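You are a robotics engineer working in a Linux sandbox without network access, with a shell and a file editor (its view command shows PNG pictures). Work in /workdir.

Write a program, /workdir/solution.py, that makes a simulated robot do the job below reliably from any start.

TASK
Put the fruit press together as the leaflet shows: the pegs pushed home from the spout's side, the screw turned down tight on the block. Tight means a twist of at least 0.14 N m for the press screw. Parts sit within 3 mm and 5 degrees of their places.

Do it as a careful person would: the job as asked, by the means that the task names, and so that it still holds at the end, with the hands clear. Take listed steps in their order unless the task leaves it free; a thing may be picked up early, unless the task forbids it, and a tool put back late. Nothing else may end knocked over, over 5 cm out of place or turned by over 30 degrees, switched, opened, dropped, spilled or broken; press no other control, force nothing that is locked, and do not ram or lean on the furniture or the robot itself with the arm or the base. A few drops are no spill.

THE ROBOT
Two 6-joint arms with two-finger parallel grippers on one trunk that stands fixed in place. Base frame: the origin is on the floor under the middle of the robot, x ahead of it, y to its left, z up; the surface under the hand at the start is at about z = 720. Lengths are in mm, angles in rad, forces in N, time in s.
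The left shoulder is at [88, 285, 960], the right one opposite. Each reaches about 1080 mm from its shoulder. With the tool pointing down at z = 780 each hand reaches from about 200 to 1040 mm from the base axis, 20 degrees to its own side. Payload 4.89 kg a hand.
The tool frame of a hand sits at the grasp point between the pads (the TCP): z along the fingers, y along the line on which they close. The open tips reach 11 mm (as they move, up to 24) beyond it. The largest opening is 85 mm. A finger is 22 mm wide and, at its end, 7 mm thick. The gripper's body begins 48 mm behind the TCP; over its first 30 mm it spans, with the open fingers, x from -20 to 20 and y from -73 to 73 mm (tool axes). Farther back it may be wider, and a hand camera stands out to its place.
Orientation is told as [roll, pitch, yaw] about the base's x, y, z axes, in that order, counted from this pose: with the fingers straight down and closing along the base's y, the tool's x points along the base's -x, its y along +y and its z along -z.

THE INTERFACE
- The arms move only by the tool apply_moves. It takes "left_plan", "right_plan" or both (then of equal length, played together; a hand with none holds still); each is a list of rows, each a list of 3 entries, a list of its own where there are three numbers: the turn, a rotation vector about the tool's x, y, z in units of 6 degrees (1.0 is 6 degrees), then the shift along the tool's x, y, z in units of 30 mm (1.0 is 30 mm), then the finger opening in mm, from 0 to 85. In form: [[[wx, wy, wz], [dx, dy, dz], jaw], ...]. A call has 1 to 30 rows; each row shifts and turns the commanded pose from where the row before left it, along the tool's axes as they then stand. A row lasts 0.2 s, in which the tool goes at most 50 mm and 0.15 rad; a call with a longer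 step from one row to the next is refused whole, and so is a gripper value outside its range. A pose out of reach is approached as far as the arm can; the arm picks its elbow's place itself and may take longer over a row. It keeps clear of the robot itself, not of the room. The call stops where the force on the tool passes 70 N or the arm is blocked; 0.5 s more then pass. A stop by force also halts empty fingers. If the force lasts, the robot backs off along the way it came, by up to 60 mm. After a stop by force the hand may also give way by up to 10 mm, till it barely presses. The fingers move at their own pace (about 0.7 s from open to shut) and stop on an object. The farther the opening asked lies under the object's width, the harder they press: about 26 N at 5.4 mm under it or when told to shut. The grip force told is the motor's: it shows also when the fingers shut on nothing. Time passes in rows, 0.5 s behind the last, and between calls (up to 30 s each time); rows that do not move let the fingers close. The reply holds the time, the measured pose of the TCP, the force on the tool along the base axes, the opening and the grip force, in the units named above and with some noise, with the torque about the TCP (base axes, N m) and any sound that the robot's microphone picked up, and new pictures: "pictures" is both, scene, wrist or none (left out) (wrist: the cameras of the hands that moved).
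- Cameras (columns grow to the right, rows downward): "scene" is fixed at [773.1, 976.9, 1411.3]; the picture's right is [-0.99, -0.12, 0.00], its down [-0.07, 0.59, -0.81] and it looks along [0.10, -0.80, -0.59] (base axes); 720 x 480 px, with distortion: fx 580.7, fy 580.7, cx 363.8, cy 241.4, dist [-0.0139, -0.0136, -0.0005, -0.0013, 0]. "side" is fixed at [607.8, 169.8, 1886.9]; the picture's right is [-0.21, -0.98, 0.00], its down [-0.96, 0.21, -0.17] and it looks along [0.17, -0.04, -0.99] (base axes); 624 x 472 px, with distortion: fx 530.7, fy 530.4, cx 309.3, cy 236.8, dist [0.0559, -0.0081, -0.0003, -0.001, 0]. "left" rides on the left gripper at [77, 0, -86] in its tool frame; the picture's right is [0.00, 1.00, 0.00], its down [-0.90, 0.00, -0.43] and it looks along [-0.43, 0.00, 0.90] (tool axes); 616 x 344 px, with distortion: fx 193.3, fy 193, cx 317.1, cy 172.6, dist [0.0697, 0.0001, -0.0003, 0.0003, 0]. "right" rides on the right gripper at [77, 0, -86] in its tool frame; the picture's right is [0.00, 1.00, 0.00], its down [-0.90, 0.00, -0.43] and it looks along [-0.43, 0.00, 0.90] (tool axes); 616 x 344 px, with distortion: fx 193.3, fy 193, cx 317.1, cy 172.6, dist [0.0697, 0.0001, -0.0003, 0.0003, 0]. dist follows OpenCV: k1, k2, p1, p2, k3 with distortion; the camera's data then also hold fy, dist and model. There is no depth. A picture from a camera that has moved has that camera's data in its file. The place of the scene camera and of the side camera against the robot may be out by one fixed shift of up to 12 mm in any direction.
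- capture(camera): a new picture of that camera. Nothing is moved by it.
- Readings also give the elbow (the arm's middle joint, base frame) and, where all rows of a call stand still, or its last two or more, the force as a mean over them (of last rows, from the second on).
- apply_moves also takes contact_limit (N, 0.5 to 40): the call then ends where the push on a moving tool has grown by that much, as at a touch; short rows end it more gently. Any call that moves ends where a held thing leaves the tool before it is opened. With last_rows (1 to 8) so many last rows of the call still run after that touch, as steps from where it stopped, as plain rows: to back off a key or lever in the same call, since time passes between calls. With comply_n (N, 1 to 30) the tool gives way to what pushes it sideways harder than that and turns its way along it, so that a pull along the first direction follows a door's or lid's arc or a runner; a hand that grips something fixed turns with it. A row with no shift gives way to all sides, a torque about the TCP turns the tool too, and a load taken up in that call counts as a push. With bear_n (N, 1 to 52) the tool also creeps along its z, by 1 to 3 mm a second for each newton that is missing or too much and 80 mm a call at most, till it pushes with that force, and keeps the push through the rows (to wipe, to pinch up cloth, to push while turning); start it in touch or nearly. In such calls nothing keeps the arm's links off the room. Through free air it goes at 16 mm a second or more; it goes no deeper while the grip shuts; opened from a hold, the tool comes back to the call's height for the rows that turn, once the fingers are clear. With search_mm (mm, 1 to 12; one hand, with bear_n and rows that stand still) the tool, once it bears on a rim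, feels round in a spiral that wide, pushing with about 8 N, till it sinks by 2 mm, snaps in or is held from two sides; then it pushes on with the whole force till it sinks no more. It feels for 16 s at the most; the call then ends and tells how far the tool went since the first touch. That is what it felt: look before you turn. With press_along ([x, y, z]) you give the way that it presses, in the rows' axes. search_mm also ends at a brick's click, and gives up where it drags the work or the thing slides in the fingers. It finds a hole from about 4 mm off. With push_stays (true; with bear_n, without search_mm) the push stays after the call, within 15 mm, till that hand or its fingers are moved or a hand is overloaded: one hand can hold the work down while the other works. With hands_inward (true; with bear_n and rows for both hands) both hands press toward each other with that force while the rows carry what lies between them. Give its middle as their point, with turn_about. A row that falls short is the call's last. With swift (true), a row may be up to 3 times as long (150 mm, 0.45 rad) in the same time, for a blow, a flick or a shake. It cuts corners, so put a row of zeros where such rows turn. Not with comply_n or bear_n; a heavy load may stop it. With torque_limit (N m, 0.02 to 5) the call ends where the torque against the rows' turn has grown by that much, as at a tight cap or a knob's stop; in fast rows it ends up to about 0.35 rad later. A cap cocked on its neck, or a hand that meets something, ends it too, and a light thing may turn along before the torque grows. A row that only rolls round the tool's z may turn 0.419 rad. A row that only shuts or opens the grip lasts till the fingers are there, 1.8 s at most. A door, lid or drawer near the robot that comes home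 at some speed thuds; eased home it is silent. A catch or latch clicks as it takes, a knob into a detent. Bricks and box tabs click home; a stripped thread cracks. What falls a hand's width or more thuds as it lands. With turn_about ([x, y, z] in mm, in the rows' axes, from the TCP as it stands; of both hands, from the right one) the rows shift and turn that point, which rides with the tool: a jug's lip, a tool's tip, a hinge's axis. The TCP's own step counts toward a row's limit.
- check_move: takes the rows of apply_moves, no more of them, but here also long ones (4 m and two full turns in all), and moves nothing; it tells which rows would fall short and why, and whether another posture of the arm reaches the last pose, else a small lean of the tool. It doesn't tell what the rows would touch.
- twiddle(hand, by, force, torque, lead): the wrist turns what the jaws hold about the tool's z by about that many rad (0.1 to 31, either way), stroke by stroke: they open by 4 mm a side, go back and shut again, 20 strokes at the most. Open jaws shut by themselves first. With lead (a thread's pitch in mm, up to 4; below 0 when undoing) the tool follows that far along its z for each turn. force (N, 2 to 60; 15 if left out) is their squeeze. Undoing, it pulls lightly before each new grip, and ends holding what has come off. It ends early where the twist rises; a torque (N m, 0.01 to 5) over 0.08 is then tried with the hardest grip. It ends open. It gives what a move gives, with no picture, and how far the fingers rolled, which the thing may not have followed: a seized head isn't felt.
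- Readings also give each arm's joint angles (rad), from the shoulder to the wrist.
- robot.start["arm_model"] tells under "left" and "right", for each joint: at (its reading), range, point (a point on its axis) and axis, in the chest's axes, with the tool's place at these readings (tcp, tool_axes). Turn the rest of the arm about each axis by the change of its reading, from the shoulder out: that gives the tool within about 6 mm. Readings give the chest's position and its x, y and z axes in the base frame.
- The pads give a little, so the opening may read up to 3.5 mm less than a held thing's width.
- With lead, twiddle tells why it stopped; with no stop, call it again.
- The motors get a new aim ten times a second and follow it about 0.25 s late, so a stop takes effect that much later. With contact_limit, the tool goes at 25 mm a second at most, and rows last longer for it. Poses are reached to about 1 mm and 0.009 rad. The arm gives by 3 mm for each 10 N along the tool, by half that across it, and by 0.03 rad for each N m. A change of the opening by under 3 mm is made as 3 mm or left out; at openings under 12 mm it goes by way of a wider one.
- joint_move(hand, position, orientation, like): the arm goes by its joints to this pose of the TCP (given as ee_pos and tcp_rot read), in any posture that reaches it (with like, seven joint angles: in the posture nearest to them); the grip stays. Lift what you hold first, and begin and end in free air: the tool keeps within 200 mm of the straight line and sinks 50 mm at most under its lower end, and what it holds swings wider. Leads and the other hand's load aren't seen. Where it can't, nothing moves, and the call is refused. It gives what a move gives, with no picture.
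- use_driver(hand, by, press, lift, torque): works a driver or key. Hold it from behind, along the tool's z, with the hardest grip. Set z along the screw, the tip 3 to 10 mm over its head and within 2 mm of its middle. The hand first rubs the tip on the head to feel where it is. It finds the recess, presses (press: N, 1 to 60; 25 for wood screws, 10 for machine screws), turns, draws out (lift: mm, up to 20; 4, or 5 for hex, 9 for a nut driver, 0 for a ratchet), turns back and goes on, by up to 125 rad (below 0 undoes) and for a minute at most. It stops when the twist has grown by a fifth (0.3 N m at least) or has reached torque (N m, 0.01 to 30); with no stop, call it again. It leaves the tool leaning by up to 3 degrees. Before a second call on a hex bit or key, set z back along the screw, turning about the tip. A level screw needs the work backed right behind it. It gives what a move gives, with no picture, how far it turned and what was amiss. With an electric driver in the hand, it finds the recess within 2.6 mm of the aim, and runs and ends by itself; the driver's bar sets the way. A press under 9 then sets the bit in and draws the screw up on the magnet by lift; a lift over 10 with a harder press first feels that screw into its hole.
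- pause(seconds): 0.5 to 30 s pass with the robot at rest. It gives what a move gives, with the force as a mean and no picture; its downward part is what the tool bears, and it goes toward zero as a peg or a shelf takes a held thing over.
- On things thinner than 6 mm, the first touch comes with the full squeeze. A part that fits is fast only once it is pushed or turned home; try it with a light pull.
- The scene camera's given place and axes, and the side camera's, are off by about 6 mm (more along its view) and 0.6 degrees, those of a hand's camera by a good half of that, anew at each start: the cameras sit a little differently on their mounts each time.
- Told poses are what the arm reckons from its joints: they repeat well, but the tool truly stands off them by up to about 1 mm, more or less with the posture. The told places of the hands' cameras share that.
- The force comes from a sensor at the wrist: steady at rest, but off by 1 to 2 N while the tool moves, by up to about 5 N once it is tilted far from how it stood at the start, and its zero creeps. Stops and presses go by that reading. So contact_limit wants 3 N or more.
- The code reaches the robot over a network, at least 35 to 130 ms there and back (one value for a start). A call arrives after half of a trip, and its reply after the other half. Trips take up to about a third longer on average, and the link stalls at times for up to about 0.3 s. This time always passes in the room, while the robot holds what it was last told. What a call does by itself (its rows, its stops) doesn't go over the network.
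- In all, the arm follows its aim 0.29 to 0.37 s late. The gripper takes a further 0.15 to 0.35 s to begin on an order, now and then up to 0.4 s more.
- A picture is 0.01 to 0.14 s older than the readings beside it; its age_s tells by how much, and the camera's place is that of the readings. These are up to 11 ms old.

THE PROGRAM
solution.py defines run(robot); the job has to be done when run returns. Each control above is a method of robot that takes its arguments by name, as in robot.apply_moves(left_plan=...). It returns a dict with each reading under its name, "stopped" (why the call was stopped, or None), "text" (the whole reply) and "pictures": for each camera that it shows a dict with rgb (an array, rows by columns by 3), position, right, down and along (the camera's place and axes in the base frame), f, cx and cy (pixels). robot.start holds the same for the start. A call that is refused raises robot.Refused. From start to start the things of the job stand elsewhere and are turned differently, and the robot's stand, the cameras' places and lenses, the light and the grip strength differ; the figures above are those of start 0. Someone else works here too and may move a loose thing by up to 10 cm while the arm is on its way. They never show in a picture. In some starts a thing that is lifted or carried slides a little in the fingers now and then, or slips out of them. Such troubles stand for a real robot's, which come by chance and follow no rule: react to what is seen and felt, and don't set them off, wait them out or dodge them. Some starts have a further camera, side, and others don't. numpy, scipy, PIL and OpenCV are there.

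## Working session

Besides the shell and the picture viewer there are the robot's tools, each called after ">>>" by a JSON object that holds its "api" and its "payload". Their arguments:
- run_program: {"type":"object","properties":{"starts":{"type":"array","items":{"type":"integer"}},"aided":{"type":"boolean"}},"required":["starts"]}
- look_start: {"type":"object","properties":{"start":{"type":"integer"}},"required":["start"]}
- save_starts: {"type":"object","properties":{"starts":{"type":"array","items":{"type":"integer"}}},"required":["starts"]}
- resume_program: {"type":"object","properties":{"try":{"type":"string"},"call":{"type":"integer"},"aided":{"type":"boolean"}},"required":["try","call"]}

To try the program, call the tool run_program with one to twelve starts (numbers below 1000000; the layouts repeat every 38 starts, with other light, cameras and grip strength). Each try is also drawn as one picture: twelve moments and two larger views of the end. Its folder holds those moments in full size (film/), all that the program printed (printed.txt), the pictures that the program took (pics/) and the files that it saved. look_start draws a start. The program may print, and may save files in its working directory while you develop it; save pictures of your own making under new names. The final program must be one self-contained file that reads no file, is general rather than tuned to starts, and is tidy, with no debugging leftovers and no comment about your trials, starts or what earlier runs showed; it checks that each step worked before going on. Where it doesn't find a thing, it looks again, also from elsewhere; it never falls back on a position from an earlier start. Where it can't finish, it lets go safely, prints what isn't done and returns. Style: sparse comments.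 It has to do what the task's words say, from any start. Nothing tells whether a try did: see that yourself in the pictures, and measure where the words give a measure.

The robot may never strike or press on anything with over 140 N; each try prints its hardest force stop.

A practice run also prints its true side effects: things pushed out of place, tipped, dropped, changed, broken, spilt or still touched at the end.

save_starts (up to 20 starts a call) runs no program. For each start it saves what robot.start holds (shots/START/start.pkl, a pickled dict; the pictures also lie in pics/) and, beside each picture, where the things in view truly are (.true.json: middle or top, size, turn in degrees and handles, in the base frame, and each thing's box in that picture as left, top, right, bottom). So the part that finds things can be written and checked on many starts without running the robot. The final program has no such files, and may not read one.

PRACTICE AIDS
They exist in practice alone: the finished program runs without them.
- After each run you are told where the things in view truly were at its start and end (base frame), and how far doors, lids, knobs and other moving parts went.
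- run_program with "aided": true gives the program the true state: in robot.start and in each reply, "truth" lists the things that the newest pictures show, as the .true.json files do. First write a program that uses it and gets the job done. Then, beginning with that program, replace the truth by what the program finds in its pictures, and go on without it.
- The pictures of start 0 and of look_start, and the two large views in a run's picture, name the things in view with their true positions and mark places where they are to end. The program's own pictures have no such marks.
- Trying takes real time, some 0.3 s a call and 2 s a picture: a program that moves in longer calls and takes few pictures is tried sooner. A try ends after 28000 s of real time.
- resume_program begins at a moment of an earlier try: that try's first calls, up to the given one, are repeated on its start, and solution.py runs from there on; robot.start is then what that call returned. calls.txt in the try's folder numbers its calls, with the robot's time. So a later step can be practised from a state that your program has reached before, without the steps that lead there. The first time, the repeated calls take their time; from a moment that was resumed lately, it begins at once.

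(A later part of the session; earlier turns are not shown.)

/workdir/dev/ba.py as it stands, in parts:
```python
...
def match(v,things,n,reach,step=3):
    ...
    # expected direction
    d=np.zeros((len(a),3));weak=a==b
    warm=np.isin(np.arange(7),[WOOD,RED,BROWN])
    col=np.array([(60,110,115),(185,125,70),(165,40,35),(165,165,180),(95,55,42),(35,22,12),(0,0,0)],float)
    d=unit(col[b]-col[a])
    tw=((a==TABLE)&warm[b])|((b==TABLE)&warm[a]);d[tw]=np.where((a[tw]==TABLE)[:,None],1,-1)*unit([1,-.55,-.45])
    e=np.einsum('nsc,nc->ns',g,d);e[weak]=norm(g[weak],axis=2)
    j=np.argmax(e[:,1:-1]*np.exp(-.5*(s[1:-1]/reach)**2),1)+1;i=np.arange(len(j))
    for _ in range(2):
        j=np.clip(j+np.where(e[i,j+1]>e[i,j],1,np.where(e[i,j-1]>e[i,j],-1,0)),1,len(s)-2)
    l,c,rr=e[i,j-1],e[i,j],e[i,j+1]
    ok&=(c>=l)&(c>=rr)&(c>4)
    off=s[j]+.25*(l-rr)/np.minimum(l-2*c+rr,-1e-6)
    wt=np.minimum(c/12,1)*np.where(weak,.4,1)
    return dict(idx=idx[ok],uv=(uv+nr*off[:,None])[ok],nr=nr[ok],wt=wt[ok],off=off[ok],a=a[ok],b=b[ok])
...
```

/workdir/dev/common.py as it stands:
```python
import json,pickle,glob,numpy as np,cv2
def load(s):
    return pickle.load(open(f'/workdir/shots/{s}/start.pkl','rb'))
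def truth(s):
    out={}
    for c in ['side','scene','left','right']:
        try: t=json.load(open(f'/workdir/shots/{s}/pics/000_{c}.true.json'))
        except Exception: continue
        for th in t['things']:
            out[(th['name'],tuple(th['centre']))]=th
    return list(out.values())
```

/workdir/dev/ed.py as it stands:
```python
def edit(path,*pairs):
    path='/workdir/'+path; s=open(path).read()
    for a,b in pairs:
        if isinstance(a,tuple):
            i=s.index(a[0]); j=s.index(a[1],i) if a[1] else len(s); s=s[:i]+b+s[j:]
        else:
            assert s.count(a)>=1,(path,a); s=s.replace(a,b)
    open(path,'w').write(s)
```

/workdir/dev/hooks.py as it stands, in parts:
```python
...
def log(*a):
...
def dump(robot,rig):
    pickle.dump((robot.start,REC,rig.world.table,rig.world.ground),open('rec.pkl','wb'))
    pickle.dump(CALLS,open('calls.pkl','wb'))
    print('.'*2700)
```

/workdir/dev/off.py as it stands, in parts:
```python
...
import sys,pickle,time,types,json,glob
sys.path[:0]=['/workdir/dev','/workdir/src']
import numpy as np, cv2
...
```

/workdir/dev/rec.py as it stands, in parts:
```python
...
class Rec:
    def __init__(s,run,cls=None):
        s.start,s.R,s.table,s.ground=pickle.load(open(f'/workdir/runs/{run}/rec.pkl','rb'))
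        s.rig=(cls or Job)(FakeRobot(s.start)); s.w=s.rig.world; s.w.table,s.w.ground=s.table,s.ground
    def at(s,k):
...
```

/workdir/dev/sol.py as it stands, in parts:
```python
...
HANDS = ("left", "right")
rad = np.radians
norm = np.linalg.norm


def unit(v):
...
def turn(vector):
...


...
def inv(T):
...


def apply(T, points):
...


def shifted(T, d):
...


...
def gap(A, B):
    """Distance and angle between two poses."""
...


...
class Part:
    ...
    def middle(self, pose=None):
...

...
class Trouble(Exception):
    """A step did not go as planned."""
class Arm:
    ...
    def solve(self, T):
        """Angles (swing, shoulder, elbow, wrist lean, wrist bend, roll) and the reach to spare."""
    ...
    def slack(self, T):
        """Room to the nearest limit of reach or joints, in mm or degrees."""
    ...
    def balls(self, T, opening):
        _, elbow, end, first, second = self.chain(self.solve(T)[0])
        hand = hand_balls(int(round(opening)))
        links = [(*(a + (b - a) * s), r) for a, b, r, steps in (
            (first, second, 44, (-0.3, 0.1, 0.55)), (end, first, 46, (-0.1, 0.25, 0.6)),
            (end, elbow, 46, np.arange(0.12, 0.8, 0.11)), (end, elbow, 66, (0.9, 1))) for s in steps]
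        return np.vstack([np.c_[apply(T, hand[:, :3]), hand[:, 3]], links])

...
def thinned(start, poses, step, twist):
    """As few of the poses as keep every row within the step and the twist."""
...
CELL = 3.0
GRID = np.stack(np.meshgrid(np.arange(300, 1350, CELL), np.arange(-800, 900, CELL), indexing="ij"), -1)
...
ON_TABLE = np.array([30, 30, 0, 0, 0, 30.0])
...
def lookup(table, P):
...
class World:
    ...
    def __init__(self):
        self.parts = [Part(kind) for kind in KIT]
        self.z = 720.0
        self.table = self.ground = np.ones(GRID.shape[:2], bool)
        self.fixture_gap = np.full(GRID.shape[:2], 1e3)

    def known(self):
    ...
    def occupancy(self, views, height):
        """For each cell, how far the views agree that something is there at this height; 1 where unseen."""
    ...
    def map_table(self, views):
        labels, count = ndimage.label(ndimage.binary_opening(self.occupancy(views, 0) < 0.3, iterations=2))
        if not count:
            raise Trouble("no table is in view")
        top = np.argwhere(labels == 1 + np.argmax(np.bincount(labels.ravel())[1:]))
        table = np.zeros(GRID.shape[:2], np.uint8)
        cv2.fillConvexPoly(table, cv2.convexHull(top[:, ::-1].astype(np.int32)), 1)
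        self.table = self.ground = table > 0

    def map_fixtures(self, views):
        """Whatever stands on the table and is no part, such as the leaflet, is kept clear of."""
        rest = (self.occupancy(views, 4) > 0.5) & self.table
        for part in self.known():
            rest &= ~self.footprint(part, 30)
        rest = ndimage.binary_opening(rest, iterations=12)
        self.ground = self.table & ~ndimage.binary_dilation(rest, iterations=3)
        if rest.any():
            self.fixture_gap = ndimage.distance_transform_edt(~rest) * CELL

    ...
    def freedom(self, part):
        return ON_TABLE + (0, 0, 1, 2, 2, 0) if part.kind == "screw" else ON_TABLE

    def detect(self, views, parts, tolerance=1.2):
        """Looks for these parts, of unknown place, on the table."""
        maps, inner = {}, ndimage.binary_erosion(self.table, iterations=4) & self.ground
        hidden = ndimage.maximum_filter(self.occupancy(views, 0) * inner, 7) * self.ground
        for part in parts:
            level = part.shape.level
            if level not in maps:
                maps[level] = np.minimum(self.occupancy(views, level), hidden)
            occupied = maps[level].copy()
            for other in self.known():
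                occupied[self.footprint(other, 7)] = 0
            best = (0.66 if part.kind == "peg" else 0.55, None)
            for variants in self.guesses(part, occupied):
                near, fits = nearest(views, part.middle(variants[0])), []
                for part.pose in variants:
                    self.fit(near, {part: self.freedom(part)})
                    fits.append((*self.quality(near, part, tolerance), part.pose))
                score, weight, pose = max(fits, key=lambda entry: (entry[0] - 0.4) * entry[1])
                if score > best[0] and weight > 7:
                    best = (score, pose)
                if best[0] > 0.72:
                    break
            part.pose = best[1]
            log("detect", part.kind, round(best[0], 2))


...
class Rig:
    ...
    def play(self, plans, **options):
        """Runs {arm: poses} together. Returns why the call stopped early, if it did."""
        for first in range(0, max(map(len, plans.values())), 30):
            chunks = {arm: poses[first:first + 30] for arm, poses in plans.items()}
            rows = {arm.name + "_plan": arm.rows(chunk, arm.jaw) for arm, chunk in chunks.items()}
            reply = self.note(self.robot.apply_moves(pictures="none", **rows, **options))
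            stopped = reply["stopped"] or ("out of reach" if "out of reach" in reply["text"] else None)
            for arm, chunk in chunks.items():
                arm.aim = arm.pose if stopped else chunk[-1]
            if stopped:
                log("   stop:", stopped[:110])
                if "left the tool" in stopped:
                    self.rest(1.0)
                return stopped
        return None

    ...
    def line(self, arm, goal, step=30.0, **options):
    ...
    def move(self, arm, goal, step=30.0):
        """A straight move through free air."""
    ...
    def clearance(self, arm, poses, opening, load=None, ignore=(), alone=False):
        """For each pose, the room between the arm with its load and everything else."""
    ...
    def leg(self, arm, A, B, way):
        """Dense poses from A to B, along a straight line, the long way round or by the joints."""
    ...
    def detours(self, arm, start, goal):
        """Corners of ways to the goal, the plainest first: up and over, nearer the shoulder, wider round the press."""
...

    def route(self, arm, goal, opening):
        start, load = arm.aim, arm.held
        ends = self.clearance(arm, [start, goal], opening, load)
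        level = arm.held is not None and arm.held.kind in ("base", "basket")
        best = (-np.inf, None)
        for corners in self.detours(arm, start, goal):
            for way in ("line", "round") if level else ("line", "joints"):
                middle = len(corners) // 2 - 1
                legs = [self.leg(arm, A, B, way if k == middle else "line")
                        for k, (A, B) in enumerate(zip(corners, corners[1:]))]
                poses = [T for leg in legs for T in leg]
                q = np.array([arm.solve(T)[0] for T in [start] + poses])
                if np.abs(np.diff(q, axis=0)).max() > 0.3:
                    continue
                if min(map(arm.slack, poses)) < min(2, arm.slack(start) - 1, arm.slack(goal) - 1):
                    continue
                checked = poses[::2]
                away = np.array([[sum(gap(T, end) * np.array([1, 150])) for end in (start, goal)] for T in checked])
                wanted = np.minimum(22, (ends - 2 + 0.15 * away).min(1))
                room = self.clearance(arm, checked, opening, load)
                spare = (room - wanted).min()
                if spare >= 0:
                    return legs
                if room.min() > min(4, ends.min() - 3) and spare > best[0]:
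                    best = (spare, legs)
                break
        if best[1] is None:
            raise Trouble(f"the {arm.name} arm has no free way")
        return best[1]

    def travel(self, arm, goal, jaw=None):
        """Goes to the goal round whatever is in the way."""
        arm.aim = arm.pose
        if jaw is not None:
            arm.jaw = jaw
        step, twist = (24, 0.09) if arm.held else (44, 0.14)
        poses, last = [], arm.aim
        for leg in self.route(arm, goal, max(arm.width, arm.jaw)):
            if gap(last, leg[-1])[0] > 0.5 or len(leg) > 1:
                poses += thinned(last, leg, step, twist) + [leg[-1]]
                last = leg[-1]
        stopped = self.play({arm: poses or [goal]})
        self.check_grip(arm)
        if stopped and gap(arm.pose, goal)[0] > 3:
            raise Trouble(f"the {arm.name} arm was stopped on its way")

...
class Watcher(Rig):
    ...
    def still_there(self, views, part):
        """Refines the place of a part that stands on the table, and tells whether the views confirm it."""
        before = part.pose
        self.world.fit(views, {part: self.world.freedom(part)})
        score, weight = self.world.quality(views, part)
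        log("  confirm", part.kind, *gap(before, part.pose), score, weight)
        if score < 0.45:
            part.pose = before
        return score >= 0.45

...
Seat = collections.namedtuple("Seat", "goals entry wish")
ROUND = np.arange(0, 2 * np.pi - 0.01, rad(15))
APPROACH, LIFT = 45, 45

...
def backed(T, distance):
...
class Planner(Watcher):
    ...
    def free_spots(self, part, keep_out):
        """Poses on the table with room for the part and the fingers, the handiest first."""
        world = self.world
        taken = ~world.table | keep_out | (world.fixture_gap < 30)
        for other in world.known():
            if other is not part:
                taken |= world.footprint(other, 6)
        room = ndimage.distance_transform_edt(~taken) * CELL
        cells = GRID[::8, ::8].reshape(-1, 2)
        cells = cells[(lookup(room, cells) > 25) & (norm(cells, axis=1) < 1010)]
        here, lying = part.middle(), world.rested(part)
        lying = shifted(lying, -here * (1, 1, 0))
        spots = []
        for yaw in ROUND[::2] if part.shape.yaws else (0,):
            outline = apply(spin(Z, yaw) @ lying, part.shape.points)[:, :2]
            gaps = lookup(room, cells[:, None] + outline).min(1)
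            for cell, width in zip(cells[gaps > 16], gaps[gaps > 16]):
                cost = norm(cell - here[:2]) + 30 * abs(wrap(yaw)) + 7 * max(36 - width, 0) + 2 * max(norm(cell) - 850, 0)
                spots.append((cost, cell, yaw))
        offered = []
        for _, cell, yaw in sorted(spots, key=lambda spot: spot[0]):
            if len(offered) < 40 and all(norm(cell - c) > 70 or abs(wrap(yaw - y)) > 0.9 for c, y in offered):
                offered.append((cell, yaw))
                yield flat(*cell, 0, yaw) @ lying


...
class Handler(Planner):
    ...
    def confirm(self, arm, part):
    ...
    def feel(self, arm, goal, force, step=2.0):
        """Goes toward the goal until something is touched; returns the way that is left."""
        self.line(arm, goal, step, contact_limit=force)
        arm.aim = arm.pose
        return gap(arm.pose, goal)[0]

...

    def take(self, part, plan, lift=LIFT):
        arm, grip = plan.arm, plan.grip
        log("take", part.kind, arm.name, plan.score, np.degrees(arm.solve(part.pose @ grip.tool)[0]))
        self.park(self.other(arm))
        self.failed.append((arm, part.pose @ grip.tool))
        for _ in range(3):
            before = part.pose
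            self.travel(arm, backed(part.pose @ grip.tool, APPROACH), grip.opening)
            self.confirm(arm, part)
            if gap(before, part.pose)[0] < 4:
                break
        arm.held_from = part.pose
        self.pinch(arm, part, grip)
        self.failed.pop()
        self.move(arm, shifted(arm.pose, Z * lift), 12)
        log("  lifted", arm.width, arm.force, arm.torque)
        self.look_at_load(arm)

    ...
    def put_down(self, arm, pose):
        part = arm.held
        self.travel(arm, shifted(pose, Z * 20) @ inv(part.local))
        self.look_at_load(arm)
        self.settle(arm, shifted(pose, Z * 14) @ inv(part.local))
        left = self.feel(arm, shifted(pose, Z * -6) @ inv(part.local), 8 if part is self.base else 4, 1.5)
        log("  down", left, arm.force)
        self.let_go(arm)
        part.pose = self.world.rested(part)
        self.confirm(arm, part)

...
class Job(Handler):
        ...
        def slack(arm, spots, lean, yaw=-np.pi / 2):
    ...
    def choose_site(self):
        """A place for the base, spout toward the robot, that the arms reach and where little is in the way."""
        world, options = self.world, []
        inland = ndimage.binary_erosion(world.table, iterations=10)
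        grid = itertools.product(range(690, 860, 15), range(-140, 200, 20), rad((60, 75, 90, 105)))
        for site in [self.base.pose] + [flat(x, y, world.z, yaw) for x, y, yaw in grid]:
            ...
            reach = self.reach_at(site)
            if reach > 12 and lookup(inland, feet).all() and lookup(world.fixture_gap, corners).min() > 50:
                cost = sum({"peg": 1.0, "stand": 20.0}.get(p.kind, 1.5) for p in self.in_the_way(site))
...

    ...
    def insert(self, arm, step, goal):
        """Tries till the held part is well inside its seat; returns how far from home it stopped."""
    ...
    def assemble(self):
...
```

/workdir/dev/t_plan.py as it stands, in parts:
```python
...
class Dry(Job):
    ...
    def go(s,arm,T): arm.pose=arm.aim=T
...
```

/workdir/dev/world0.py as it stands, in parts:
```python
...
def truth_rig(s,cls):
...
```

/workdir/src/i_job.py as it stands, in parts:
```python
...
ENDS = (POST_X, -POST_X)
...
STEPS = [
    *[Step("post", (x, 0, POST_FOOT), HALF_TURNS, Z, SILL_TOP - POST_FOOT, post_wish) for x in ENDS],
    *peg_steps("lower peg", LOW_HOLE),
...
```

```bash
cd /workdir; cp -r src /tmp/src_v3; python3 - <<'E'
import sys; sys.path.insert(0,'dev')
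from ed import edit
edit('src/c_arm.py',("(end, elbow, 46, np.arange(0.12, 0.8, 0.11)), (end, elbow, 66, (0.9, 1))) for s in steps]",
"(end, elbow, 42, [-0.085]), (end, elbow, 46, np.arange(0.12, 0.8, 0.11)), (end, elbow, 66, (0.9, 1)))\n            for s in steps]"))
edit('src/d_vision.py',
("""        self.table = self.ground = np.ones(GRID.shape[:2], bool)
        self.fixture_gap = np.full(GRID.shape[:2], 1e3)
""","""        self.ground = np.ones(GRID.shape[:2], bool)
        self.inland = self.fixture_gap = np.full(GRID.shape[:2], 1e3)
"""),
("""        self.table = self.ground = table > 0
""","""        self.ground, self.inland = table > 0, ndimage.distance_transform_edt(table) * CELL
"""),
("(self.occupancy(views, 4) > 0.5) & self.table","(self.occupancy(views, 4) > 0.5) & (self.inland > 0)"),
("self.ground = self.table & ~ndimage","self.ground = (self.inland > 0) & ~ndimage"),
("ndimage.binary_erosion(self.table, iterations=4) & self.ground","(self.inland > 12) & self.ground"),
("""        return ON_TABLE + (0, 0, 1, 2, 2, 0) if part.kind == "screw" else ON_TABLE
""","""        tilts = np.array([0, 0, 1, 2, 2, 0]) * (part.kind == "screw")
        return ON_TABLE * (1, 1, 1, 1, 1, part.shape.yaws > 0) + tilts
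"""))
edit('src/g_plan.py',("taken = ~world.table | keep_out","taken = (world.inland == 0) | keep_out"))
edit('src/i_job.py',("        inland = ndimage.binary_erosion(world.table, iterations=10)\n",""),
("lookup(inland, feet).all()","lookup(world.inland, feet).min() > 30"))
edit('src/e_motion.py',
(("    def route(self","    def travel(self"),'''    def low_ways(self, arm, start, goal):
        """Corners of ways that take the load low over the table to a spot beside the goal."""
        heights = [apply(T @ arm.held.local, arm.held.shape.points)[:, 2].min() - self.world.z for T in (start, goal)]
        for out, side, low, over in itertools.product((100, 160, 240), ROUND[::2], (45, 72, 115), (0, 30)):
            beside = shifted(goal, turn(Z * side) @ X * out)
            yield [start, shifted(start, Z * max(low - heights[0], 0)), shifted(beside, Z * (low - heights[1])),
                   shifted(beside, Z * over), shifted(goal, Z * over), goal]

    def peril(self, load, corners):
        """Grows with the length of a way, the height of the load on it and its nearness to the table's edge."""
        total = 0
        for A, B in zip(corners, corners[1:]):
            P = np.linspace(load.middle(A @ load.local), load.middle(B @ load.local), 9)
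            harm = (P[:, 2] - self.world.z + 30) * (1 + 150 / (lookup(self.world.inland, P) + 10))
            total += harm.mean() * np.dot(gap(A, B), (1, 150))
        return total

    def route(self, arm, goal, opening):
        """The legs of the first way that has room enough, or else of the roomiest."""
        start, load, checked = arm.aim, arm.held, {}
        ends = self.clearance(arm, [start, goal], opening, load)
        least_slack = min(2, arm.slack(start) - 1, arm.slack(goal) - 1)

        def check(A, B):
            for way in ("line", "round" if load and load.kind in ("base", "basket") else "joints"):
                poses = self.leg(arm, A, B, way)
                q = np.array([arm.solve(T)[0] for T in [A] + poses])
                if np.abs(np.diff(q, axis=0)).max() < 0.3 and min(map(arm.slack, poses)) > least_slack:
                    away = np.array([[np.dot(gap(T, end), (1, 150)) for end in (start, goal)] for T in poses[::-2]])
                    room = self.clearance(arm, poses[::-2], opening, load)
                    if room.min() > min(4, ends.min() - 3):
                        return (room - np.minimum(22, (ends - 2 + 0.15 * away).min(1))).min(), poses
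                    break
            return -np.inf, None

        ways, best = self.detours(arm, start, goal), (-np.inf, None)
        if load:
            ways = sorted([*ways, *self.low_ways(arm, start, goal)], key=functools.partial(self.peril, load))
        for corners in ways:
            spare, legs = np.inf, []
            for A, B in zip(corners, corners[1:]):
                if spare > best[0] and not np.allclose(A, B):
                    key = A.tobytes() + B.tobytes()
                    if key not in checked:
                        checked[key] = check(A, B)
                    spare = min(spare, checked[key][0])
                    legs.append(checked[key][1])
            if spare >= 0:
                return legs
            best = max(best, (spare, legs), key=lambda entry: entry[0])
        if best[1] is None:
            raise Trouble(f"the {arm.name} arm has no free way")
        return best[1]

'''),
("""            if gap(last, leg[-1])[0] > 0.5 or len(leg) > 1:
                poses += thinned(last, leg, step, twist) + [leg[-1]]
                last = leg[-1]
""","""            poses += thinned(last, leg, step, twist) + [leg[-1]]
            last = leg[-1]
"""))
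edit('src/g_plan.py',("ROUND = np.arange(0, 2 * np.pi - 0.01, rad(15))\n",""))
edit('src/a_geom.py',("rad = np.radians\nnorm = np.linalg.norm\n","rad = np.radians\nnorm = np.linalg.norm\nROUND = rad(np.arange(0, 360, 15))\n"))
edit('src/h_hands.py',
("""        self.line(arm, goal, step, contact_limit=force)
""","""        arm.aim = arm.pose
        self.line(arm, goal, step, contact_limit=force)
"""),
("""            before = part.pose
            self.travel(arm, backed(part.pose @ grip.tool, APPROACH), grip.opening)
            self.confirm(arm, part)
            if gap(before, part.pose)[0] < 4:
                break
""","""            before = part.pose @ grip.tool
            self.travel(arm, backed(before, APPROACH), grip.opening)
            self.confirm(arm, part)
            if np.less(gap(before, part.pose @ grip.tool), (4, 0.07)).all():
                break
"""),
("""        self.move(arm, shifted(arm.pose, Z * lift), 12)
""","""        if lift == LIFT:
            self.draw_out(arm)
        self.move(arm, shifted(arm.pose, Z * lift), 12)
"""),
("""    def take(self, part""",'''    def draw_out(self, arm):
        """Draws the held part along the table if something overhangs it."""
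        def room(shifts):
            return self.clearance(arm, [shifted(arm.pose, d) for d in shifts], arm.width, arm.held).min()

        least = min(room([0 * Z]) - 2, 1)
        if room(np.linspace(0, Z * LIFT, 12)) < least:
            for pull in (turn(Z * side) @ (length, 0, 1.5) for length in (20, 40, 65) for side in ROUND):
                if room([*np.linspace(0, pull, 8), *np.linspace(pull, pull + Z * LIFT, 12)]) > least:
                    log("  draw out", pull)
                    return self.move(arm, shifted(arm.pose, pull), 5)

    def take(self, part'''),
(("        left = self.feel(arm, shifted(pose, Z * -6)","        log(\"  down\""),"""        for _ in range(2):
            left = self.feel(arm, shifted(pose, Z * -6) @ inv(part.local), 8 if part is self.base else 4, 1.5)
            if left < 9:
                break
"""))
edit('dev/hooks.py',("rig.world.table,","rig.world.inland>0,"))
edit('dev/rec.py',("s.w.table,s.w.ground=s.table,s.ground","s.w.inland,s.w.ground=ndimage.distance_transform_edt(s.table)*CELL,s.ground"))
E
dev/build.sh dev/hooks.py dev/run1.py; grep -n "\.table" src/* dev/*.py | grep -v sol.py | cut -c1-150; cat dev/t_plan.py; cat dev/world0.py
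```

```text
dev/dimfit.py:29:        r.at(14); w=World(); w.z=r.w.z; w.table,w.ground=r.table,r.ground
dev/rec.py:4:        s.start,s.R,s.table,s.ground=pickle.load(open(f'/workdir/runs/{run}/rec.pkl','rb'))
dev/rec.py:5:        s.rig=(cls or Job)(FakeRobot(s.start)); s.w=s.rig.world; s.w.inland,s.w.ground=ndimage.distance_transform_edt(s.table)*CELL,s.gro
dev/tp.py:6:occ=w.occupancy(views,14)*(ndimage.binary_erosion(w.table,iterations=3)&w.ground)
dev/world0.py:13:    w.table=w.ground=((rel@d>-170)&(rel@d<500)&(rel@n>-280)&(rel@n<960) if s%38==13 else (GRID[...,0]>570)&(GRID[...,0]<1250)&(abs(GR
from world0 import *
import os
out=[]
sol.log=lambda *a:None
class Dry(Job):
    def take(s,part,plan,lift=LIFT):
        arm=plan.arm; s.park(s.other(arm))
        s.travel(arm,backed(part.pose@plan.grip.tool,APPROACH),plan.grip.opening)
        arm.held_from=part.pose; s.go(arm,part.pose@plan.grip.tool); part.hand_over(arm,part.pose); arm.held=part
        s.go(arm,shifted(arm.pose,Z*lift)); arm.width=arm.jaw=arm.held_width=plan.grip.width
        lean=np.degrees(np.arccos(min(1,-arm.pose[2,2])))
        out.append(f'{part.kind[:4]}:{arm.name[0]}{plan.score:.0f}/{lean:.0f}')
    def go(s,arm,T): arm.pose=arm.aim=T
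    def play(s,plans,**o):
        for a,p in plans.items(): s.go(a,p[-1]); a.width=a.jaw if not a.held else a.width; s.rows+=len(p)
    def drop(s,arm,pose):
        part=arm.held; s.go(arm,pose@inv(part.local)); arm.held=None; part.hand_over(None,pose); s.go(arm,backed(arm.pose,35))
    def put_down(s,arm,pose):
        s.travel(arm,shifted(pose,Z*20)@inv(arm.held.local)); s.drop(arm,pose); out.append('(down)')
    def look_at_load(s,arm,*a): pass
    def sight_press(s,v): pass
    def see(s,a): pass
    def misfit(s,arm,p): return 0,1
    def push(s,arm,home,*a): s.go(arm,home); return 0
    def insert(s,arm,step,goal):
        s.line_up(arm,step,goal,0); s.goal=s.seat(step).goals[goal]; return 20
    def let_go(s,arm): s.drop(arm,s.goal)
    def take_stock(s): pass
    def tighten(s):
        arm = max(s.arms, key=lambda a: a.slack(s.base.pose @ frame((0, 0, 355), pointing(-np.pi / 2))))
        s.park(s.other(arm)); s.travel(arm,s.base.pose @ frame((0, 0, 355), pointing(-np.pi / 2)),72); s.tight=True
if __name__=='__main__':
  for n in map(int,sys.argv[1:]):
    rig,free,lf=truth_rig(n,Dry); out.clear(); rig.rows=0; t=time.process_time()
    try:
        rig.assemble()
        for a in rig.arms: rig.park(a)
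        res='OK'
    except Trouble as e: res='FAIL '+str(e)
    o=' '.join(out).replace(' (down)','*')
    print(n,res,[p.kind for p in free] or '',np.round([*rig.base.pose[:2,3],np.degrees(heading(rig.base.pose[:,0]))]).astype(int),f'{time.process_time()-t:.0f}s',rig.rows,len(o.split()),o if os.environ.get('V') or res!='OK' else ' '.join(x for x in o.split() if '*' in x or int(x.split(':')[1][1:].split('/')[0])<22),flush=True)
from off import *
def truth_rig(s,cls):
    rig=cls(FakeRobot(load(s))); w=rig.world
    T=truth(s); free=list(w.parts)
    for t in T:
        k,P=truth_pose(t)
        if k:
            c=[p for p in free if p.kind==k]
            if c: c[0].pose=P; free.remove(c[0])
    st=[t for t in T if t['name']=='screw block'][0]
    yaw=rad(-45 if s%38==13 else 0); d=np.array([np.cos(yaw),np.sin(yaw)]); n=np.array([-d[1],d[0]])
    rel=GRID-np.array(st['centre'][:2])
    w.table=w.ground=((rel@d>-170)&(rel@d<500)&(rel@n>-280)&(rel@n<960) if s%38==13 else (GRID[...,0]>570)&(GRID[...,0]<1250)&(abs(GRID[...,1]-60)<600))
    lf=[t for t in T if 'leaf' in t['name']]
    return rig,free,lf
```

```bash
cd /workdir/dev; python3 - <<'E'
import sys; sys.path.insert(0,'.')
from ed import edit
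edit('dev/world0.py',("w.table=w.ground=","w.ground="),("    lf=[t","    w.inland=ndimage.distance_transform_edt(w.ground)*CELL; w.table=w.ground\n    lf=[t"))
edit('dev/t_plan.py',("        for a,p in plans.items(): s.go(","""        for a,p in plans.items():
            if a.held:
                L=a.held; M=np.array([L.middle(T@L.local) for T in [a.pose]+p]); H=np.array([apply(T@L.local,L.shape.points)[:,2].min()-720 for T in p]); ds=norm(np.diff(M,axis=0),axis=1)
                STAT[L.kind]+=(ds.sum(),(ds*H).sum(),ds[H>120].sum(),ds[lookup(s.world.inland,M[1:])<30].sum())
        for a,p in plans.items(): s.go("""),
("class Dry(Job):","STAT=collections.defaultdict(lambda:np.zeros(4))\nclass Dry(Job):"))
open('t_plan.py','a').write("  for k,v in STAT.items(): print(k,'len',round(v[0]/(len(sys.argv)-1)),'mean h',round(v[1]/v[0]),'len>120',round(v[2]/(len(sys.argv)-1)),'edge',round(v[3]/(len(sys.argv)-1)))\n")
E
export OMP_NUM_THREADS=1; mkdir -p /tmp/old; cp *.py /tmp/old/; cat /tmp/src_v3/[a-z]_*.py > /tmp/old/sol.py; head -8 off.py; (cd /tmp/old; sed -i 's#/workdir/dev#/tmp/old#' off.py; python3 t_plan.py 1 2 3 4 5 6 > /tmp/o.txt 2>&1) & python3 t_plan.py 1 2 3 4 5 6; wait; cat /tmp/o.txt
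```

```text
"""offline helpers"""
import sys,pickle,time,types,json,glob
sys.path[:0]=['/workdir/dev','/workdir/src']
import numpy as np, cv2
import sol
from sol import *
from common import truth, load
def _log(*a): print(*[np.round(x,2) if isinstance(x,(np.ndarray,float)) else x for x in a],flush=True)
1 OK  [ 705 -140   60] 21s 993 13 peg:l37/0* peg:r41/0* base:l48/0*
2 OK  [690  80  90] 29s 1273 17 peg:l41/0* peg:l41/0* base:l37/30* post:l42/0* post:l45/0* peg:l40/15* scre:r28/0*
3 OK  [ 705 -100   60] 23s 982 13 peg:r41/0* bloc:r48/0* base:l47/15*
4 OK  [795  80  90] 18s 885 11 base:l45/0*
5 OK  [795  40  90] 19s 764 11 base:l48/0*
6 OK  [705 -60  60] 24s 1186 15 peg:r41/0* bloc:r48/0* peg:l41/0* base:l46/0* scre:r46/15*
peg len 1573 mean h 97 len>120 532 edge 330
base len 301 mean h 40 len>120 0 edge 0
post len 1164 mean h 110 len>120 282 edge 51
basket len 569 mean h 159 len>120 334 edge 0
block len 606 mean h 115 len>120 270 edge 0
beam len 809 mean h 152 len>120 406 edge 0
screw len 635 mean h 163 len>120 370 edge 4
1 OK  [ 705 -140   60] 15s 989 13 peg:l37/0* peg:r41/0* base:l48/0*
2 OK  [690  80  90] 18s 1263 17 peg:l41/0* peg:l41/0* base:l37/30* post:l42/0* post:l45/0* peg:l40/15* scre:r28/0*
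3 OK  [ 705 -100   60] 16s 1007 13 peg:r41/0* bloc:r48/0* base:l47/15*
4 OK  [795  80  90] 12s 843 11 base:l45/0*
5 OK  [795  40  90] 11s 753 11 base:l48/0*
6 OK  [705 -60  60] 18s 1187 15 peg:r41/0* bloc:r48/0* peg:l41/0* base:l46/0* scre:r46/15*
peg len 1738 mean h 120 len>120 685 edge 461
base len 338 mean h 75 len>120 56 edge 10
post len 1324 mean h 174 len>120 926 edge 0
basket len 580 mean h 191 len>120 482 edge 0
block len 716 mean h 203 len>120 546 edge 0
beam len 830 mean h 257 len>120 761 edge 0
screw len 715 mean h 254 len>120 624 edge 54
```

```bash
cd /workdir/dev; cat > t_route.py <<'E'
from t_plan import *
class D2(Dry):
    def route(s,arm,goal,op):
        t=time.process_time(); legs=super().route(arm,goal,op); L=arm.held
        if L and gap(arm.pose,goal)[0]>80 and L.kind in sys.argv[1]:
            B=inv(s.base.pose) if L is not s.base else np.eye(4)
            print(L.kind,f'{time.process_time()-t:.1f}s',*[(*np.round(apply(B,L.middle(T@L.local))[:2]).astype(int).tolist(),int(apply(T@L.local,L.shape.points)[:,2].min()-720)) for T in [arm.pose]+[l[-1] for l in legs]],'end room',s.clearance(arm,[goal],op,L).round())
        return legs
for n in map(int,sys.argv[2:]):
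    rig,free,lf=truth_rig(n,D2); rig.rows=0; rig.assemble()
E
OMP_NUM_THREADS=1 python3 t_route.py basket,post,block,beam 4 5 7 8
```

```text
post 0.4s (212, 10, 45) (179, -50, 45) (179, -50, 99) (92, 0, 99) (92, 0, 69) end room [14.]
post 1.9s (279, 11, 45) (279, 11, 196) (290, 141, 196) (-25, 112, 109) (-92, 0, 109) (-92, 0, 69) end room [14.]
basket 1.4s (-230, -143, 45) (-284, -168, 55) (-284, -168, 103) (-317, -43, 103) (-93, 162, 113) (-16, 58, 113) (0, 0, 103) end room [16.]
block 1.5s (-367, -148, 45) (-367, -148, 72) (-80, 139, 72) (-80, 139, 191) (0, 0, 191) (0, 0, 161) end room [14.]
beam 0.8s (365, -80, 45) (208, -72, 45) (208, -72, 292) (0, 48, 292) (0, 48, 262) end room [20.]
post 0.5s (285, 82, 45) (252, 0, 45) (252, 0, 99) (92, 0, 99) (92, 0, 69) end room [14.]
post 1.8s (199, 71, 45) (199, 71, 286) (-92, 0, 199) (-92, 0, 69) end room [14.]
basket 1.5s (-258, -118, 45) (-271, -72, 293) (-20, 30, 293) (0, 0, 103) end room [16.]
block 1.2s (-223, 6, 45) (-223, 6, 72) (-80, 139, 72) (-80, 139, 191) (0, 0, 191) (0, 0, 161) end room [14.]
beam 0.8s (470, 94, 45) (139, 128, 45) (139, 128, 262) (0, 48, 262) end room [20.]
post 0.3s (223, 38, 45) (192, 0, 45) (192, 0, 99) (92, 0, 99) (92, 0, 69) end room [14.]
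post 1.2s (234, 118, 45) (234, 118, 72) (-12, 139, 72) (-12, 139, 99) (-92, 0, 99) (-92, 0, 69) end room [14.]
basket 0.5s (-116, -271, 45) (0, -160, 45) (0, -160, 133) (0, 0, 133) (0, 0, 103) end room [16.]
block 0.6s (-218, -52, 45) (-80, -138, 45) (-80, -138, 191) (0, 0, 191) (0, 0, 161) end room [14.]
beam 0.4s (342, 122, 45) (139, 128, 45) (139, 128, 262) (0, 48, 262) end room [20.]
post 0.5s (348, 97, 45) (252, 0, 45) (252, 0, 99) (92, 0, 99) (92, 0, 69) end room [14.]
post 1.5s (413, 170, 45) (413, 170, 236) (-92, 0, 149) (-92, 0, 69) end room [14.]
basket 0.7s (17, -345, 45) (17, -345, 72) (0, -240, 72) (0, -240, 133) (0, 0, 133) (0, 0, 103) end room [16.]
block 1.1s (217, -271, 45) (217, -271, 241) (0, 0, 241) (0, 0, 161) end room [9.]
beam 0.6s (517, 224, 45) (139, 128, 45) (139, 128, 262) (0, 48, 262) end room [20.]
```

```bash
cd /workdir; python3 - <<'E'
import sys; sys.path.insert(0,'dev')
from ed import edit
edit('src/e_motion.py',("(45, 72, 115), (0, 30))","(45, 72, 115), (0, 30, 70))"))
edit('src/i_job.py',("post_wish) for x in ENDS]","post_wish) for x in ENDS[::-1]]"))
E
dev/build.sh dev/hooks.py dev/run1.py; cd dev; export OMP_NUM_THREADS=1; python3 t_plan.py $(seq 0 18) > /tmp/a.txt 2>&1 & python3 t_plan.py $(seq 19 37) > /tmp/b.txt 2>&1; wait; cat /tmp/a.txt /tmp/b.txt | cut -c1-130
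```

```text
0 OK  [705 -20  60] 22s 1083 14 peg:l40/0* peg:l41/0* bask:r48/0* base:l45/0*
1 OK  [ 705 -140   60] 19s 991 13 peg:l37/0* peg:r41/0* base:l48/0*
2 OK  [690  80  90] 27s 1273 17 peg:l41/0* peg:l41/0* base:l37/30* post:l42/0* post:l45/0* peg:l40/15* scre:r28/0*
3 OK  [ 705 -100   60] 21s 985 13 peg:r41/0* bloc:r48/0* base:l47/15*
4 OK  [795  80  90] 18s 876 11 base:l45/0*
5 OK  [795  40  90] 18s 753 11 base:l48/0*
6 OK  [705 -60  60] 24s 1190 15 peg:r41/0* bloc:r48/0* peg:l41/0* base:l46/0* scre:r46/15*
7 OK  [780  20  60] 18s 930 12 peg:r40/0* base:l47/0*
8 OK  [ 705 -120   60] 20s 986 13 peg:l40/0* peg:l40/0* base:l48/0*
9 OK  [819 128  81] 18s 798 10 
10 OK  [765  40  60] 20s 1027 14 peg:r35/0* peg:l39/0* peg:l41/0* base:l45/0*
11 OK  [780 -40  60] 22s 1030 14 peg:l39/0* peg:r41/0* bloc:r48/0* base:r41/30*
12 OK  [780  60  90] 19s 857 12 post:l41/15* base:l48/0*
13 OK  [ 750 -100  105] 27s 1278 16 peg:l41/0* peg:l33/0* base:r48/0* post:l44/15* post:l28/0* beam:l-4/45*
14 OK  [825 140  90] 18s 877 12 post:l46/0* base:l48/0*
15 OK  [825 100  75] 21s 843 12 post:l41/0* base:l48/0*
16 OK  [735 -80  60] 21s 1017 14 peg:l41/0* scre:r47/15* peg:l41/0* base:r43/30*
17 OK  [780 -40  75] 22s 957 14 peg:r40/0* post:l36/15* base:l48/0* scre:r27/0*
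18 OK  [780 -40  90] 20s 845 12 peg:l41/0* base:l48/0*
peg len 1411 mean h 92 len>120 415 edge 171
basket len 579 mean h 154 len>120 331 edge 3
base len 196 mean h 36 len>120 0 edge 0
post len 1081 mean h 78 len>120 160 edge 0
block len 584 mean h 127 len>120 295 edge 0
beam len 756 mean h 157 len>120 407 edge 0
screw len 636 mean h 168 len>120 381 edge 1
19 OK  [810  80 105] 19s 956 13 post:l46/0* post:l46/0* base:r47/15*
20 OK  [795  80  75] 19s 920 12 post:l42/15* base:l45/0*
21 OK  [ 705 -120   60] 26s 1158 16 bloc:r48/0* peg:l40/0* peg:l36/0* peg:l41/0* base:r44/15* scre:r20/10*
22 OK  [780  40  75] 21s 828 11 base:r47/0*
23 OK  [ 705 -100   60] 20s 953 14 peg:l40/0* peg:l34/0* peg:l35/15* base:l48/0*
24 OK  [705  60  60] 20s 1084 15 peg:l41/0* peg:l41/0* peg:r41/0* base:l46/0* peg:r37/0*
25 OK  [825 160  90] 19s 833 12 post:l38/15* base:l48/0*
26 OK  [810  80  75] 17s 829 11 base:l48/0*
27 OK  [810  80  75] 22s 961 12 post:l44/0* base:l45/0*
28 OK  [780  80  90] 22s 811 11 base:l48/0*
29 OK  [825 120 105] 23s 930 13 peg:l41/0* post:l45/0* base:l48/0*
30 OK  [ 720 -100   60] 22s 1059 16 peg:r41/0* peg:l35/15* peg:l41/0* base:r46/0* peg:r40/0* scre:r28/10*
31 OK  [690 180  90] 27s 1155 15 peg:l39/15* post:l46/0* base:r46/15* post:l44/0* scre:r26/18*
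32 OK  [795 180 105] 21s 1019 15 peg:r40/15* post:l46/0* post:l46/0* base:l43/15* scre:r27/0*
33 OK  [705 120  60] 22s 997 15 peg:l41/0* peg:l41/0* peg:l41/0* base:l48/0* peg:r24/0*
34 OK  [795  80  90] 20s 836 12 post:l45/0* base:l48/0*
35 OK  [690  80  90] 24s 1146 15 peg:l41/0* peg:r41/0* peg:r39/0* base:l48/0* post:l45/0*
36 OK  [810 140  90] 20s 846 12 post:l46/0* base:l47/0*
37 OK  [780  60  90] 23s 1005 14 post:l45/0* post:l45/0* base:r45/0* scre:r25/31*
post len 1200 mean h 79 len>120 135 edge 0
base len 195 mean h 35 len>120 0 edge 0
peg len 1394 mean h 98 len>120 422 edge 164
basket len 673 mean h 150 len>120 347 edge 7
block len 556 mean h 146 len>120 305 edge 0
beam len 700 mean h 171 len>120 418 edge 0
screw len 694 mean h 155 len>120 380 edge 0
```

>>> {"api": "run_program", "payload": {"starts": [63,64,65,66,67,68,69,70,71,72,73,75], "aided": true}}

```text
start 63: the program ran to its end; ended at 1001 s after 660 calls; force stops 0; side effects: none; picture: runs/016_start63/film.png
truly, at the start (base frame, mm): press base middle [847.0, 97.0, 764.0], turned -100.0 degrees; press post middle [836.0, 302.0, 738.0], turned -91.0 degrees; press post middle [824.0, 360.0, 738.0], turned -96.0 degrees; press peg middle [683.0, 220.0, 728.0], turned -92.0 degrees; press peg middle [686.0, 125.0, 728.0], turned -82.0 degrees; press peg middle [664.0, 71.0, 728.0], turned -105.0 degrees; press peg middle [670.0, -17.0, 728.0], turned -74.0 degrees; slatted basket middle [974.0, -132.0, 760.0], turned 161.0 degrees; pressing block middle [845.0, -115.0, 743.0], turned -56.0 degrees; press beam middle [756.0, 460.0, 739.0], turned -169.0 degrees; press screw middle [683.0, -145.0, 737.0], turned -135.0 degrees; screw block middle [740.0, -240.0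, 740.0], turned -90.0 degrees
truly, at the end (base frame, mm): press base middle [823.0, 159.0, 764.0], turned -90.0 degrees; press post middle [826.0, 251.0, 853.0], turned -91.0 degrees; press post middle [824.0, 67.0, 853.0], turned -91.0 degrees; press peg middle [811.0, 252.0, 754.0], turned -92.0 degrees; press peg middle [812.0, 250.0, 944.0], turned -89.0 degrees; press peg middle [809.0, 66.0, 944.0], turned -90.0 degrees; press peg middle [810.0, 67.0, 754.0], turned -88.0 degrees; slatted basket middle [824.0, 158.0, 827.0], turned 176.0 degrees; pressing block middle [824.0, 158.0, 865.0], turned -37.0 degrees; press beam middle [825.0, 158.0, 929.0], turned 89.0 degrees; press screw middle [825.0, 158.0, 948.0], turned 166.0 degrees
........................................................................................................................................................................................................................................................................................................................................................................................................................................................................................................................................................................................................................................................................................................................................................................................................................................................................................................................................................................................................................................................................................................................................................................................................................................................................................................................................................................................................................................................................................................................................................................................................................................................................................................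...........................................................................................................................................................................................................................................................................................................................................................................................................................................................................................................................................................................................................................................................................................................................................................................................................................................................................................

start 64: the program ran to its end; ended at 822 s after 576 calls; force stops 0; side effects: none; picture: runs/016_start64/film.png
truly, at the start (base frame, mm): press base middle [823.0, 117.0, 764.0], turned -98.0 degrees; press post middle [804.0, 292.0, 738.0], turned -92.0 degrees; press post middle [769.0, 349.0, 738.0], turned -91.0 degrees; press peg middle [664.0, 218.0, 728.0], turned -94.0 degrees; press peg middle [629.0, 116.0, 728.0], turned -84.0 degrees; press peg middle [662.0, 63.0, 728.0], turned -102.0 degrees; press peg middle [650.0, -6.0, 728.0], turned -72.0 degrees; slatted basket middle [992.0, -265.0, 760.0], turned -54.0 degrees; pressing block middle [665.0, -118.0, 743.0], turned 120.0 degrees; press beam middle [803.0, 453.0, 739.0], turned 21.0 degrees; press screw middle [813.0, -350.0, 737.0], turned -37.0 degrees; screw block middle [740.0, -240.0, 740.0], turned -90.0 degrees
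truly, at the end (base frame, mm): press base middle [809.0, 81.0, 764.0], turned -105.0 degrees; press post middle [787.0, -8.0, 853.0], turned -105.0 degrees; press post middle [834.0, 170.0, 853.0], turned -105.0 degrees; press peg middle [821.0, 174.0, 944.0], turned -105.0 degrees; press peg middle [774.0, -4.0, 754.0], turned -107.0 degrees; press peg middle [820.0, 174.0, 755.0], turned -105.0 degrees; press peg middle [773.0, -6.0, 944.0], turned -104.0 degrees; slatted basket middle [809.0, 81.0, 827.0], turned -24.0 degrees; pressing block middle [810.0, 81.0, 865.0], turned 135.0 degrees; press beam middle [811.0, 81.0, 929.0], turned 75.0 degrees; press screw middle [811.0, 81.0, 948.0], turned -158.0 degrees
....................................................................................................................................................................................................................................................................................................................................................................................................................................................................................................................................................................................................................................................................................................................................................................................................................................................................................................................................................................................................................................................................................................................................................................................................................................................................................................................................................................................................................................................................................................................................................................................................................................................................................................................................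...............................................................................................................................................................................................................................................................................................................................................................................................................................................................................................................................................................................................................................................................................................................................................................................................................................................................

start 65: the program ran to its end; ended at 1014 s after 674 calls; force stops 0; side effects: none; picture: runs/016_start65/film.png
truly, at the start (base frame, mm): press base middle [804.0, 47.0, 764.0], turned 89.0 degrees; press post middle [735.0, 212.0, 738.0], turned -93.0 degrees; press post middle [851.0, 295.0, 738.0], turned -74.0 degrees; press peg middle [643.0, 135.0, 728.0], turned -77.0 degrees; press peg middle [639.0, 62.0, 728.0], turned -81.0 degrees; press peg middle [644.0, -3.0, 728.0], turned -91.0 degrees; press peg middle [759.0, -114.0, 728.0], turned -98.0 degrees; slatted basket middle [965.0, -269.0, 760.0], turned 175.0 degrees; pressing block middle [648.0, -133.0, 743.0], turned 39.0 degrees; press beam middle [819.0, 417.0, 739.0], turned 10.0 degrees; press screw middle [778.0, -186.0, 737.0], turned 3.0 degrees; screw block middle [740.0, -290.0, 740.0], turned -90.0 degrees
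truly, at the end (base frame, mm): press base middle [809.0, 80.0, 764.0], turned -105.0 degrees; press post middle [786.0, -10.0, 853.0], turned -105.0 degrees; press post middle [834.0, 168.0, 853.0], turned -105.0 degrees; press peg middle [820.0, 171.0, 944.0], turned -102.0 degrees; press peg middle [773.0, -7.0, 944.0], turned -104.0 degrees; press peg middle [820.0, 171.0, 754.0], turned -104.0 degrees; press peg middle [773.0, -6.0, 754.0], turned -103.0 degrees; slatted basket middle [809.0, 80.0, 827.0], turned -153.0 degrees; pressing block middle [809.0, 79.0, 865.0], turned 54.0 degrees; press beam middle [810.0, 79.0, 929.0], turned -105.0 degrees; press screw middle [810.0, 79.0, 948.0], turned 171.0 degrees
..................................................................................................................................................................................................................................................................................................................................................................................................................................................................................................................................................................................................................................................................................................................................................................................................................................................................................................................................................................................................................................................................................................................................................................................................................................................................................................................................................................................................................................................................................................................................................................................................................................................................................................................................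.................................................................................................................................................................................................................................................................................................................................................................................................................................................................................................................................................................................................................................................................................................................................................................................................................................................................

start 66: the program ran to its end; ended at 813 s after 578 calls; force stops 0; side effects: none; picture: runs/016_start66/film.png
truly, at the start (base frame, mm): press base middle [806.0, 111.0, 764.0], turned -78.0 degrees; press post middle [768.0, 295.0, 738.0], turned -86.0 degrees; press post middle [712.0, 390.0, 738.0], turned -89.0 degrees; press peg middle [636.0, 221.0, 728.0], turned -108.0 degrees; press peg middle [638.0, 126.0, 728.0], turned -103.0 degrees; press peg middle [640.0, -34.0, 728.0], turned -99.0 degrees; press peg middle [630.0, 39.0, 728.0], turned -79.0 degrees; slatted basket middle [814.0, -240.0, 760.0], turned -96.0 degrees; pressing block middle [685.0, -113.0, 743.0], turned 84.0 degrees; press beam middle [692.0, 500.0, 739.0], turned -176.0 degrees; press screw middle [614.0, -316.0, 737.0], turned 103.0 degrees; screw block middle [690.0, -240.0, 740.0], turned -90.0 degrees
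truly, at the end (base frame, mm): press base middle [778.0, 81.0, 764.0], turned -90.0 degrees; press post middle [780.0, -11.0, 853.0], turned -90.0 degrees; press post middle [780.0, 173.0, 853.0], turned -90.0 degrees; press peg middle [765.0, -12.0, 944.0], turned -89.0 degrees; press peg middle [766.0, 172.0, 944.0], turned -89.0 degrees; press peg middle [765.0, 172.0, 754.0], turned -88.0 degrees; press peg middle [766.0, -11.0, 754.0], turned -88.0 degrees; slatted basket middle [781.0, 81.0, 827.0], turned -82.0 degrees; pressing block middle [780.0, 81.0, 865.0], turned 99.0 degrees; press beam middle [780.0, 81.0, 929.0], turned 90.0 degrees; press screw middle [780.0, 81.0, 948.0], turned -148.0 degrees
.........................................................................................................................................................................................................................................................................................................................................................................................................................................................................................................................................................................................................................................................................................................................................................................................................................................................................................................................................................................................................................................................................................................................................................................................................................................................................................................................................................................................................................................................................................................................................................................................................................................................................................................................................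..........................................................................................................................................................................................................................................................................................................................................................................................................................................................................................................................................................................................................................................................................................................................................................................................................................................................

start 67: the program ran to its end; ended at 882 s after 620 calls; force stops 0; side effects: none; picture: runs/016_start67/film.png
truly, at the start (base frame, mm): press base middle [865.0, 63.0, 764.0], turned -92.0 degrees; press post middle [816.0, 236.0, 738.0], turned -95.0 degrees; press post middle [793.0, 331.0, 738.0], turned -84.0 degrees; press peg middle [714.0, 146.0, 728.0], turned -120.0 degrees; press peg middle [684.0, 71.0, 728.0], turned -84.0 degrees; press peg middle [707.0, 2.0, 728.0], turned -92.0 degrees; press peg middle [711.0, -35.0, 728.0], turned -87.0 degrees; slatted basket middle [939.0, -335.0, 760.0], turned 128.0 degrees; pressing block middle [685.0, -118.0, 743.0], turned 158.0 degrees; press beam middle [792.0, 505.0, 739.0], turned 74.0 degrees; press screw middle [818.0, -148.0, 737.0], turned 98.0 degrees; screw block middle [790.0, -290.0, 740.0], turned -90.0 degrees
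truly, at the end (base frame, mm): press base middle [823.0, 119.0, 764.0], turned -75.0 degrees; press post middle [801.0, 209.0, 853.0], turned -76.0 degrees; press post middle [848.0, 31.0, 853.0], turned -75.0 degrees; press peg middle [834.0, 28.0, 755.0], turned -75.0 degrees; press peg middle [787.0, 205.0, 754.0], turned -77.0 degrees; press peg middle [788.0, 204.0, 944.0], turned -74.0 degrees; press peg middle [834.0, 28.0, 944.0], turned -77.0 degrees; slatted basket middle [824.0, 119.0, 827.0], turned 158.0 degrees; pressing block middle [824.0, 120.0, 865.0], turned 173.0 degrees; press beam middle [825.0, 120.0, 929.0], turned 105.0 degrees; press screw middle [825.0, 120.0, 948.0], turned -145.0 degrees
.....................................................................................................................................................................................................................................................................................................................................................................................................................................................................................................................................................................................................................................................................................................................................................................................................................................................................................................................................................................................................................................................................................................................................................................................................................................................................................................................................................................................................................................................................................................................................................................................................................................................................................................................................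..............................................................................................................................................................................................................................................................................................................................................................................................................................................................................................................................................................................................................................................................................................................................................................................................................................................................

start 68: the program ran to its end; ended at 948 s after 658 calls; force stops 0; side effects: none; picture: runs/016_start68/film.png
truly, at the start (base frame, mm): press base middle [882.0, -138.0, 764.0], turned 96.0 degrees; press post middle [774.0, 112.0, 738.0], turned -92.0 degrees; press post middle [803.0, 229.0, 738.0], turned -71.0 degrees; press peg middle [711.0, 63.0, 728.0], turned -102.0 degrees; press peg middle [633.0, 9.0, 728.0], turned -75.0 degrees; press peg middle [729.0, -37.0, 728.0], turned -93.0 degrees; press peg middle [698.0, -134.0, 728.0], turned -90.0 degrees; slatted basket middle [963.0, -373.0, 760.0], turned 51.0 degrees; pressing block middle [712.0, -304.0, 743.0], turned -21.0 degrees; press beam middle [793.0, 350.0, 739.0], turned 13.0 degrees; press screw middle [726.0, -443.0, 737.0], turned 107.0 degrees; screw block middle [782.0, -430.0, 740.0], turned -56.0 degrees
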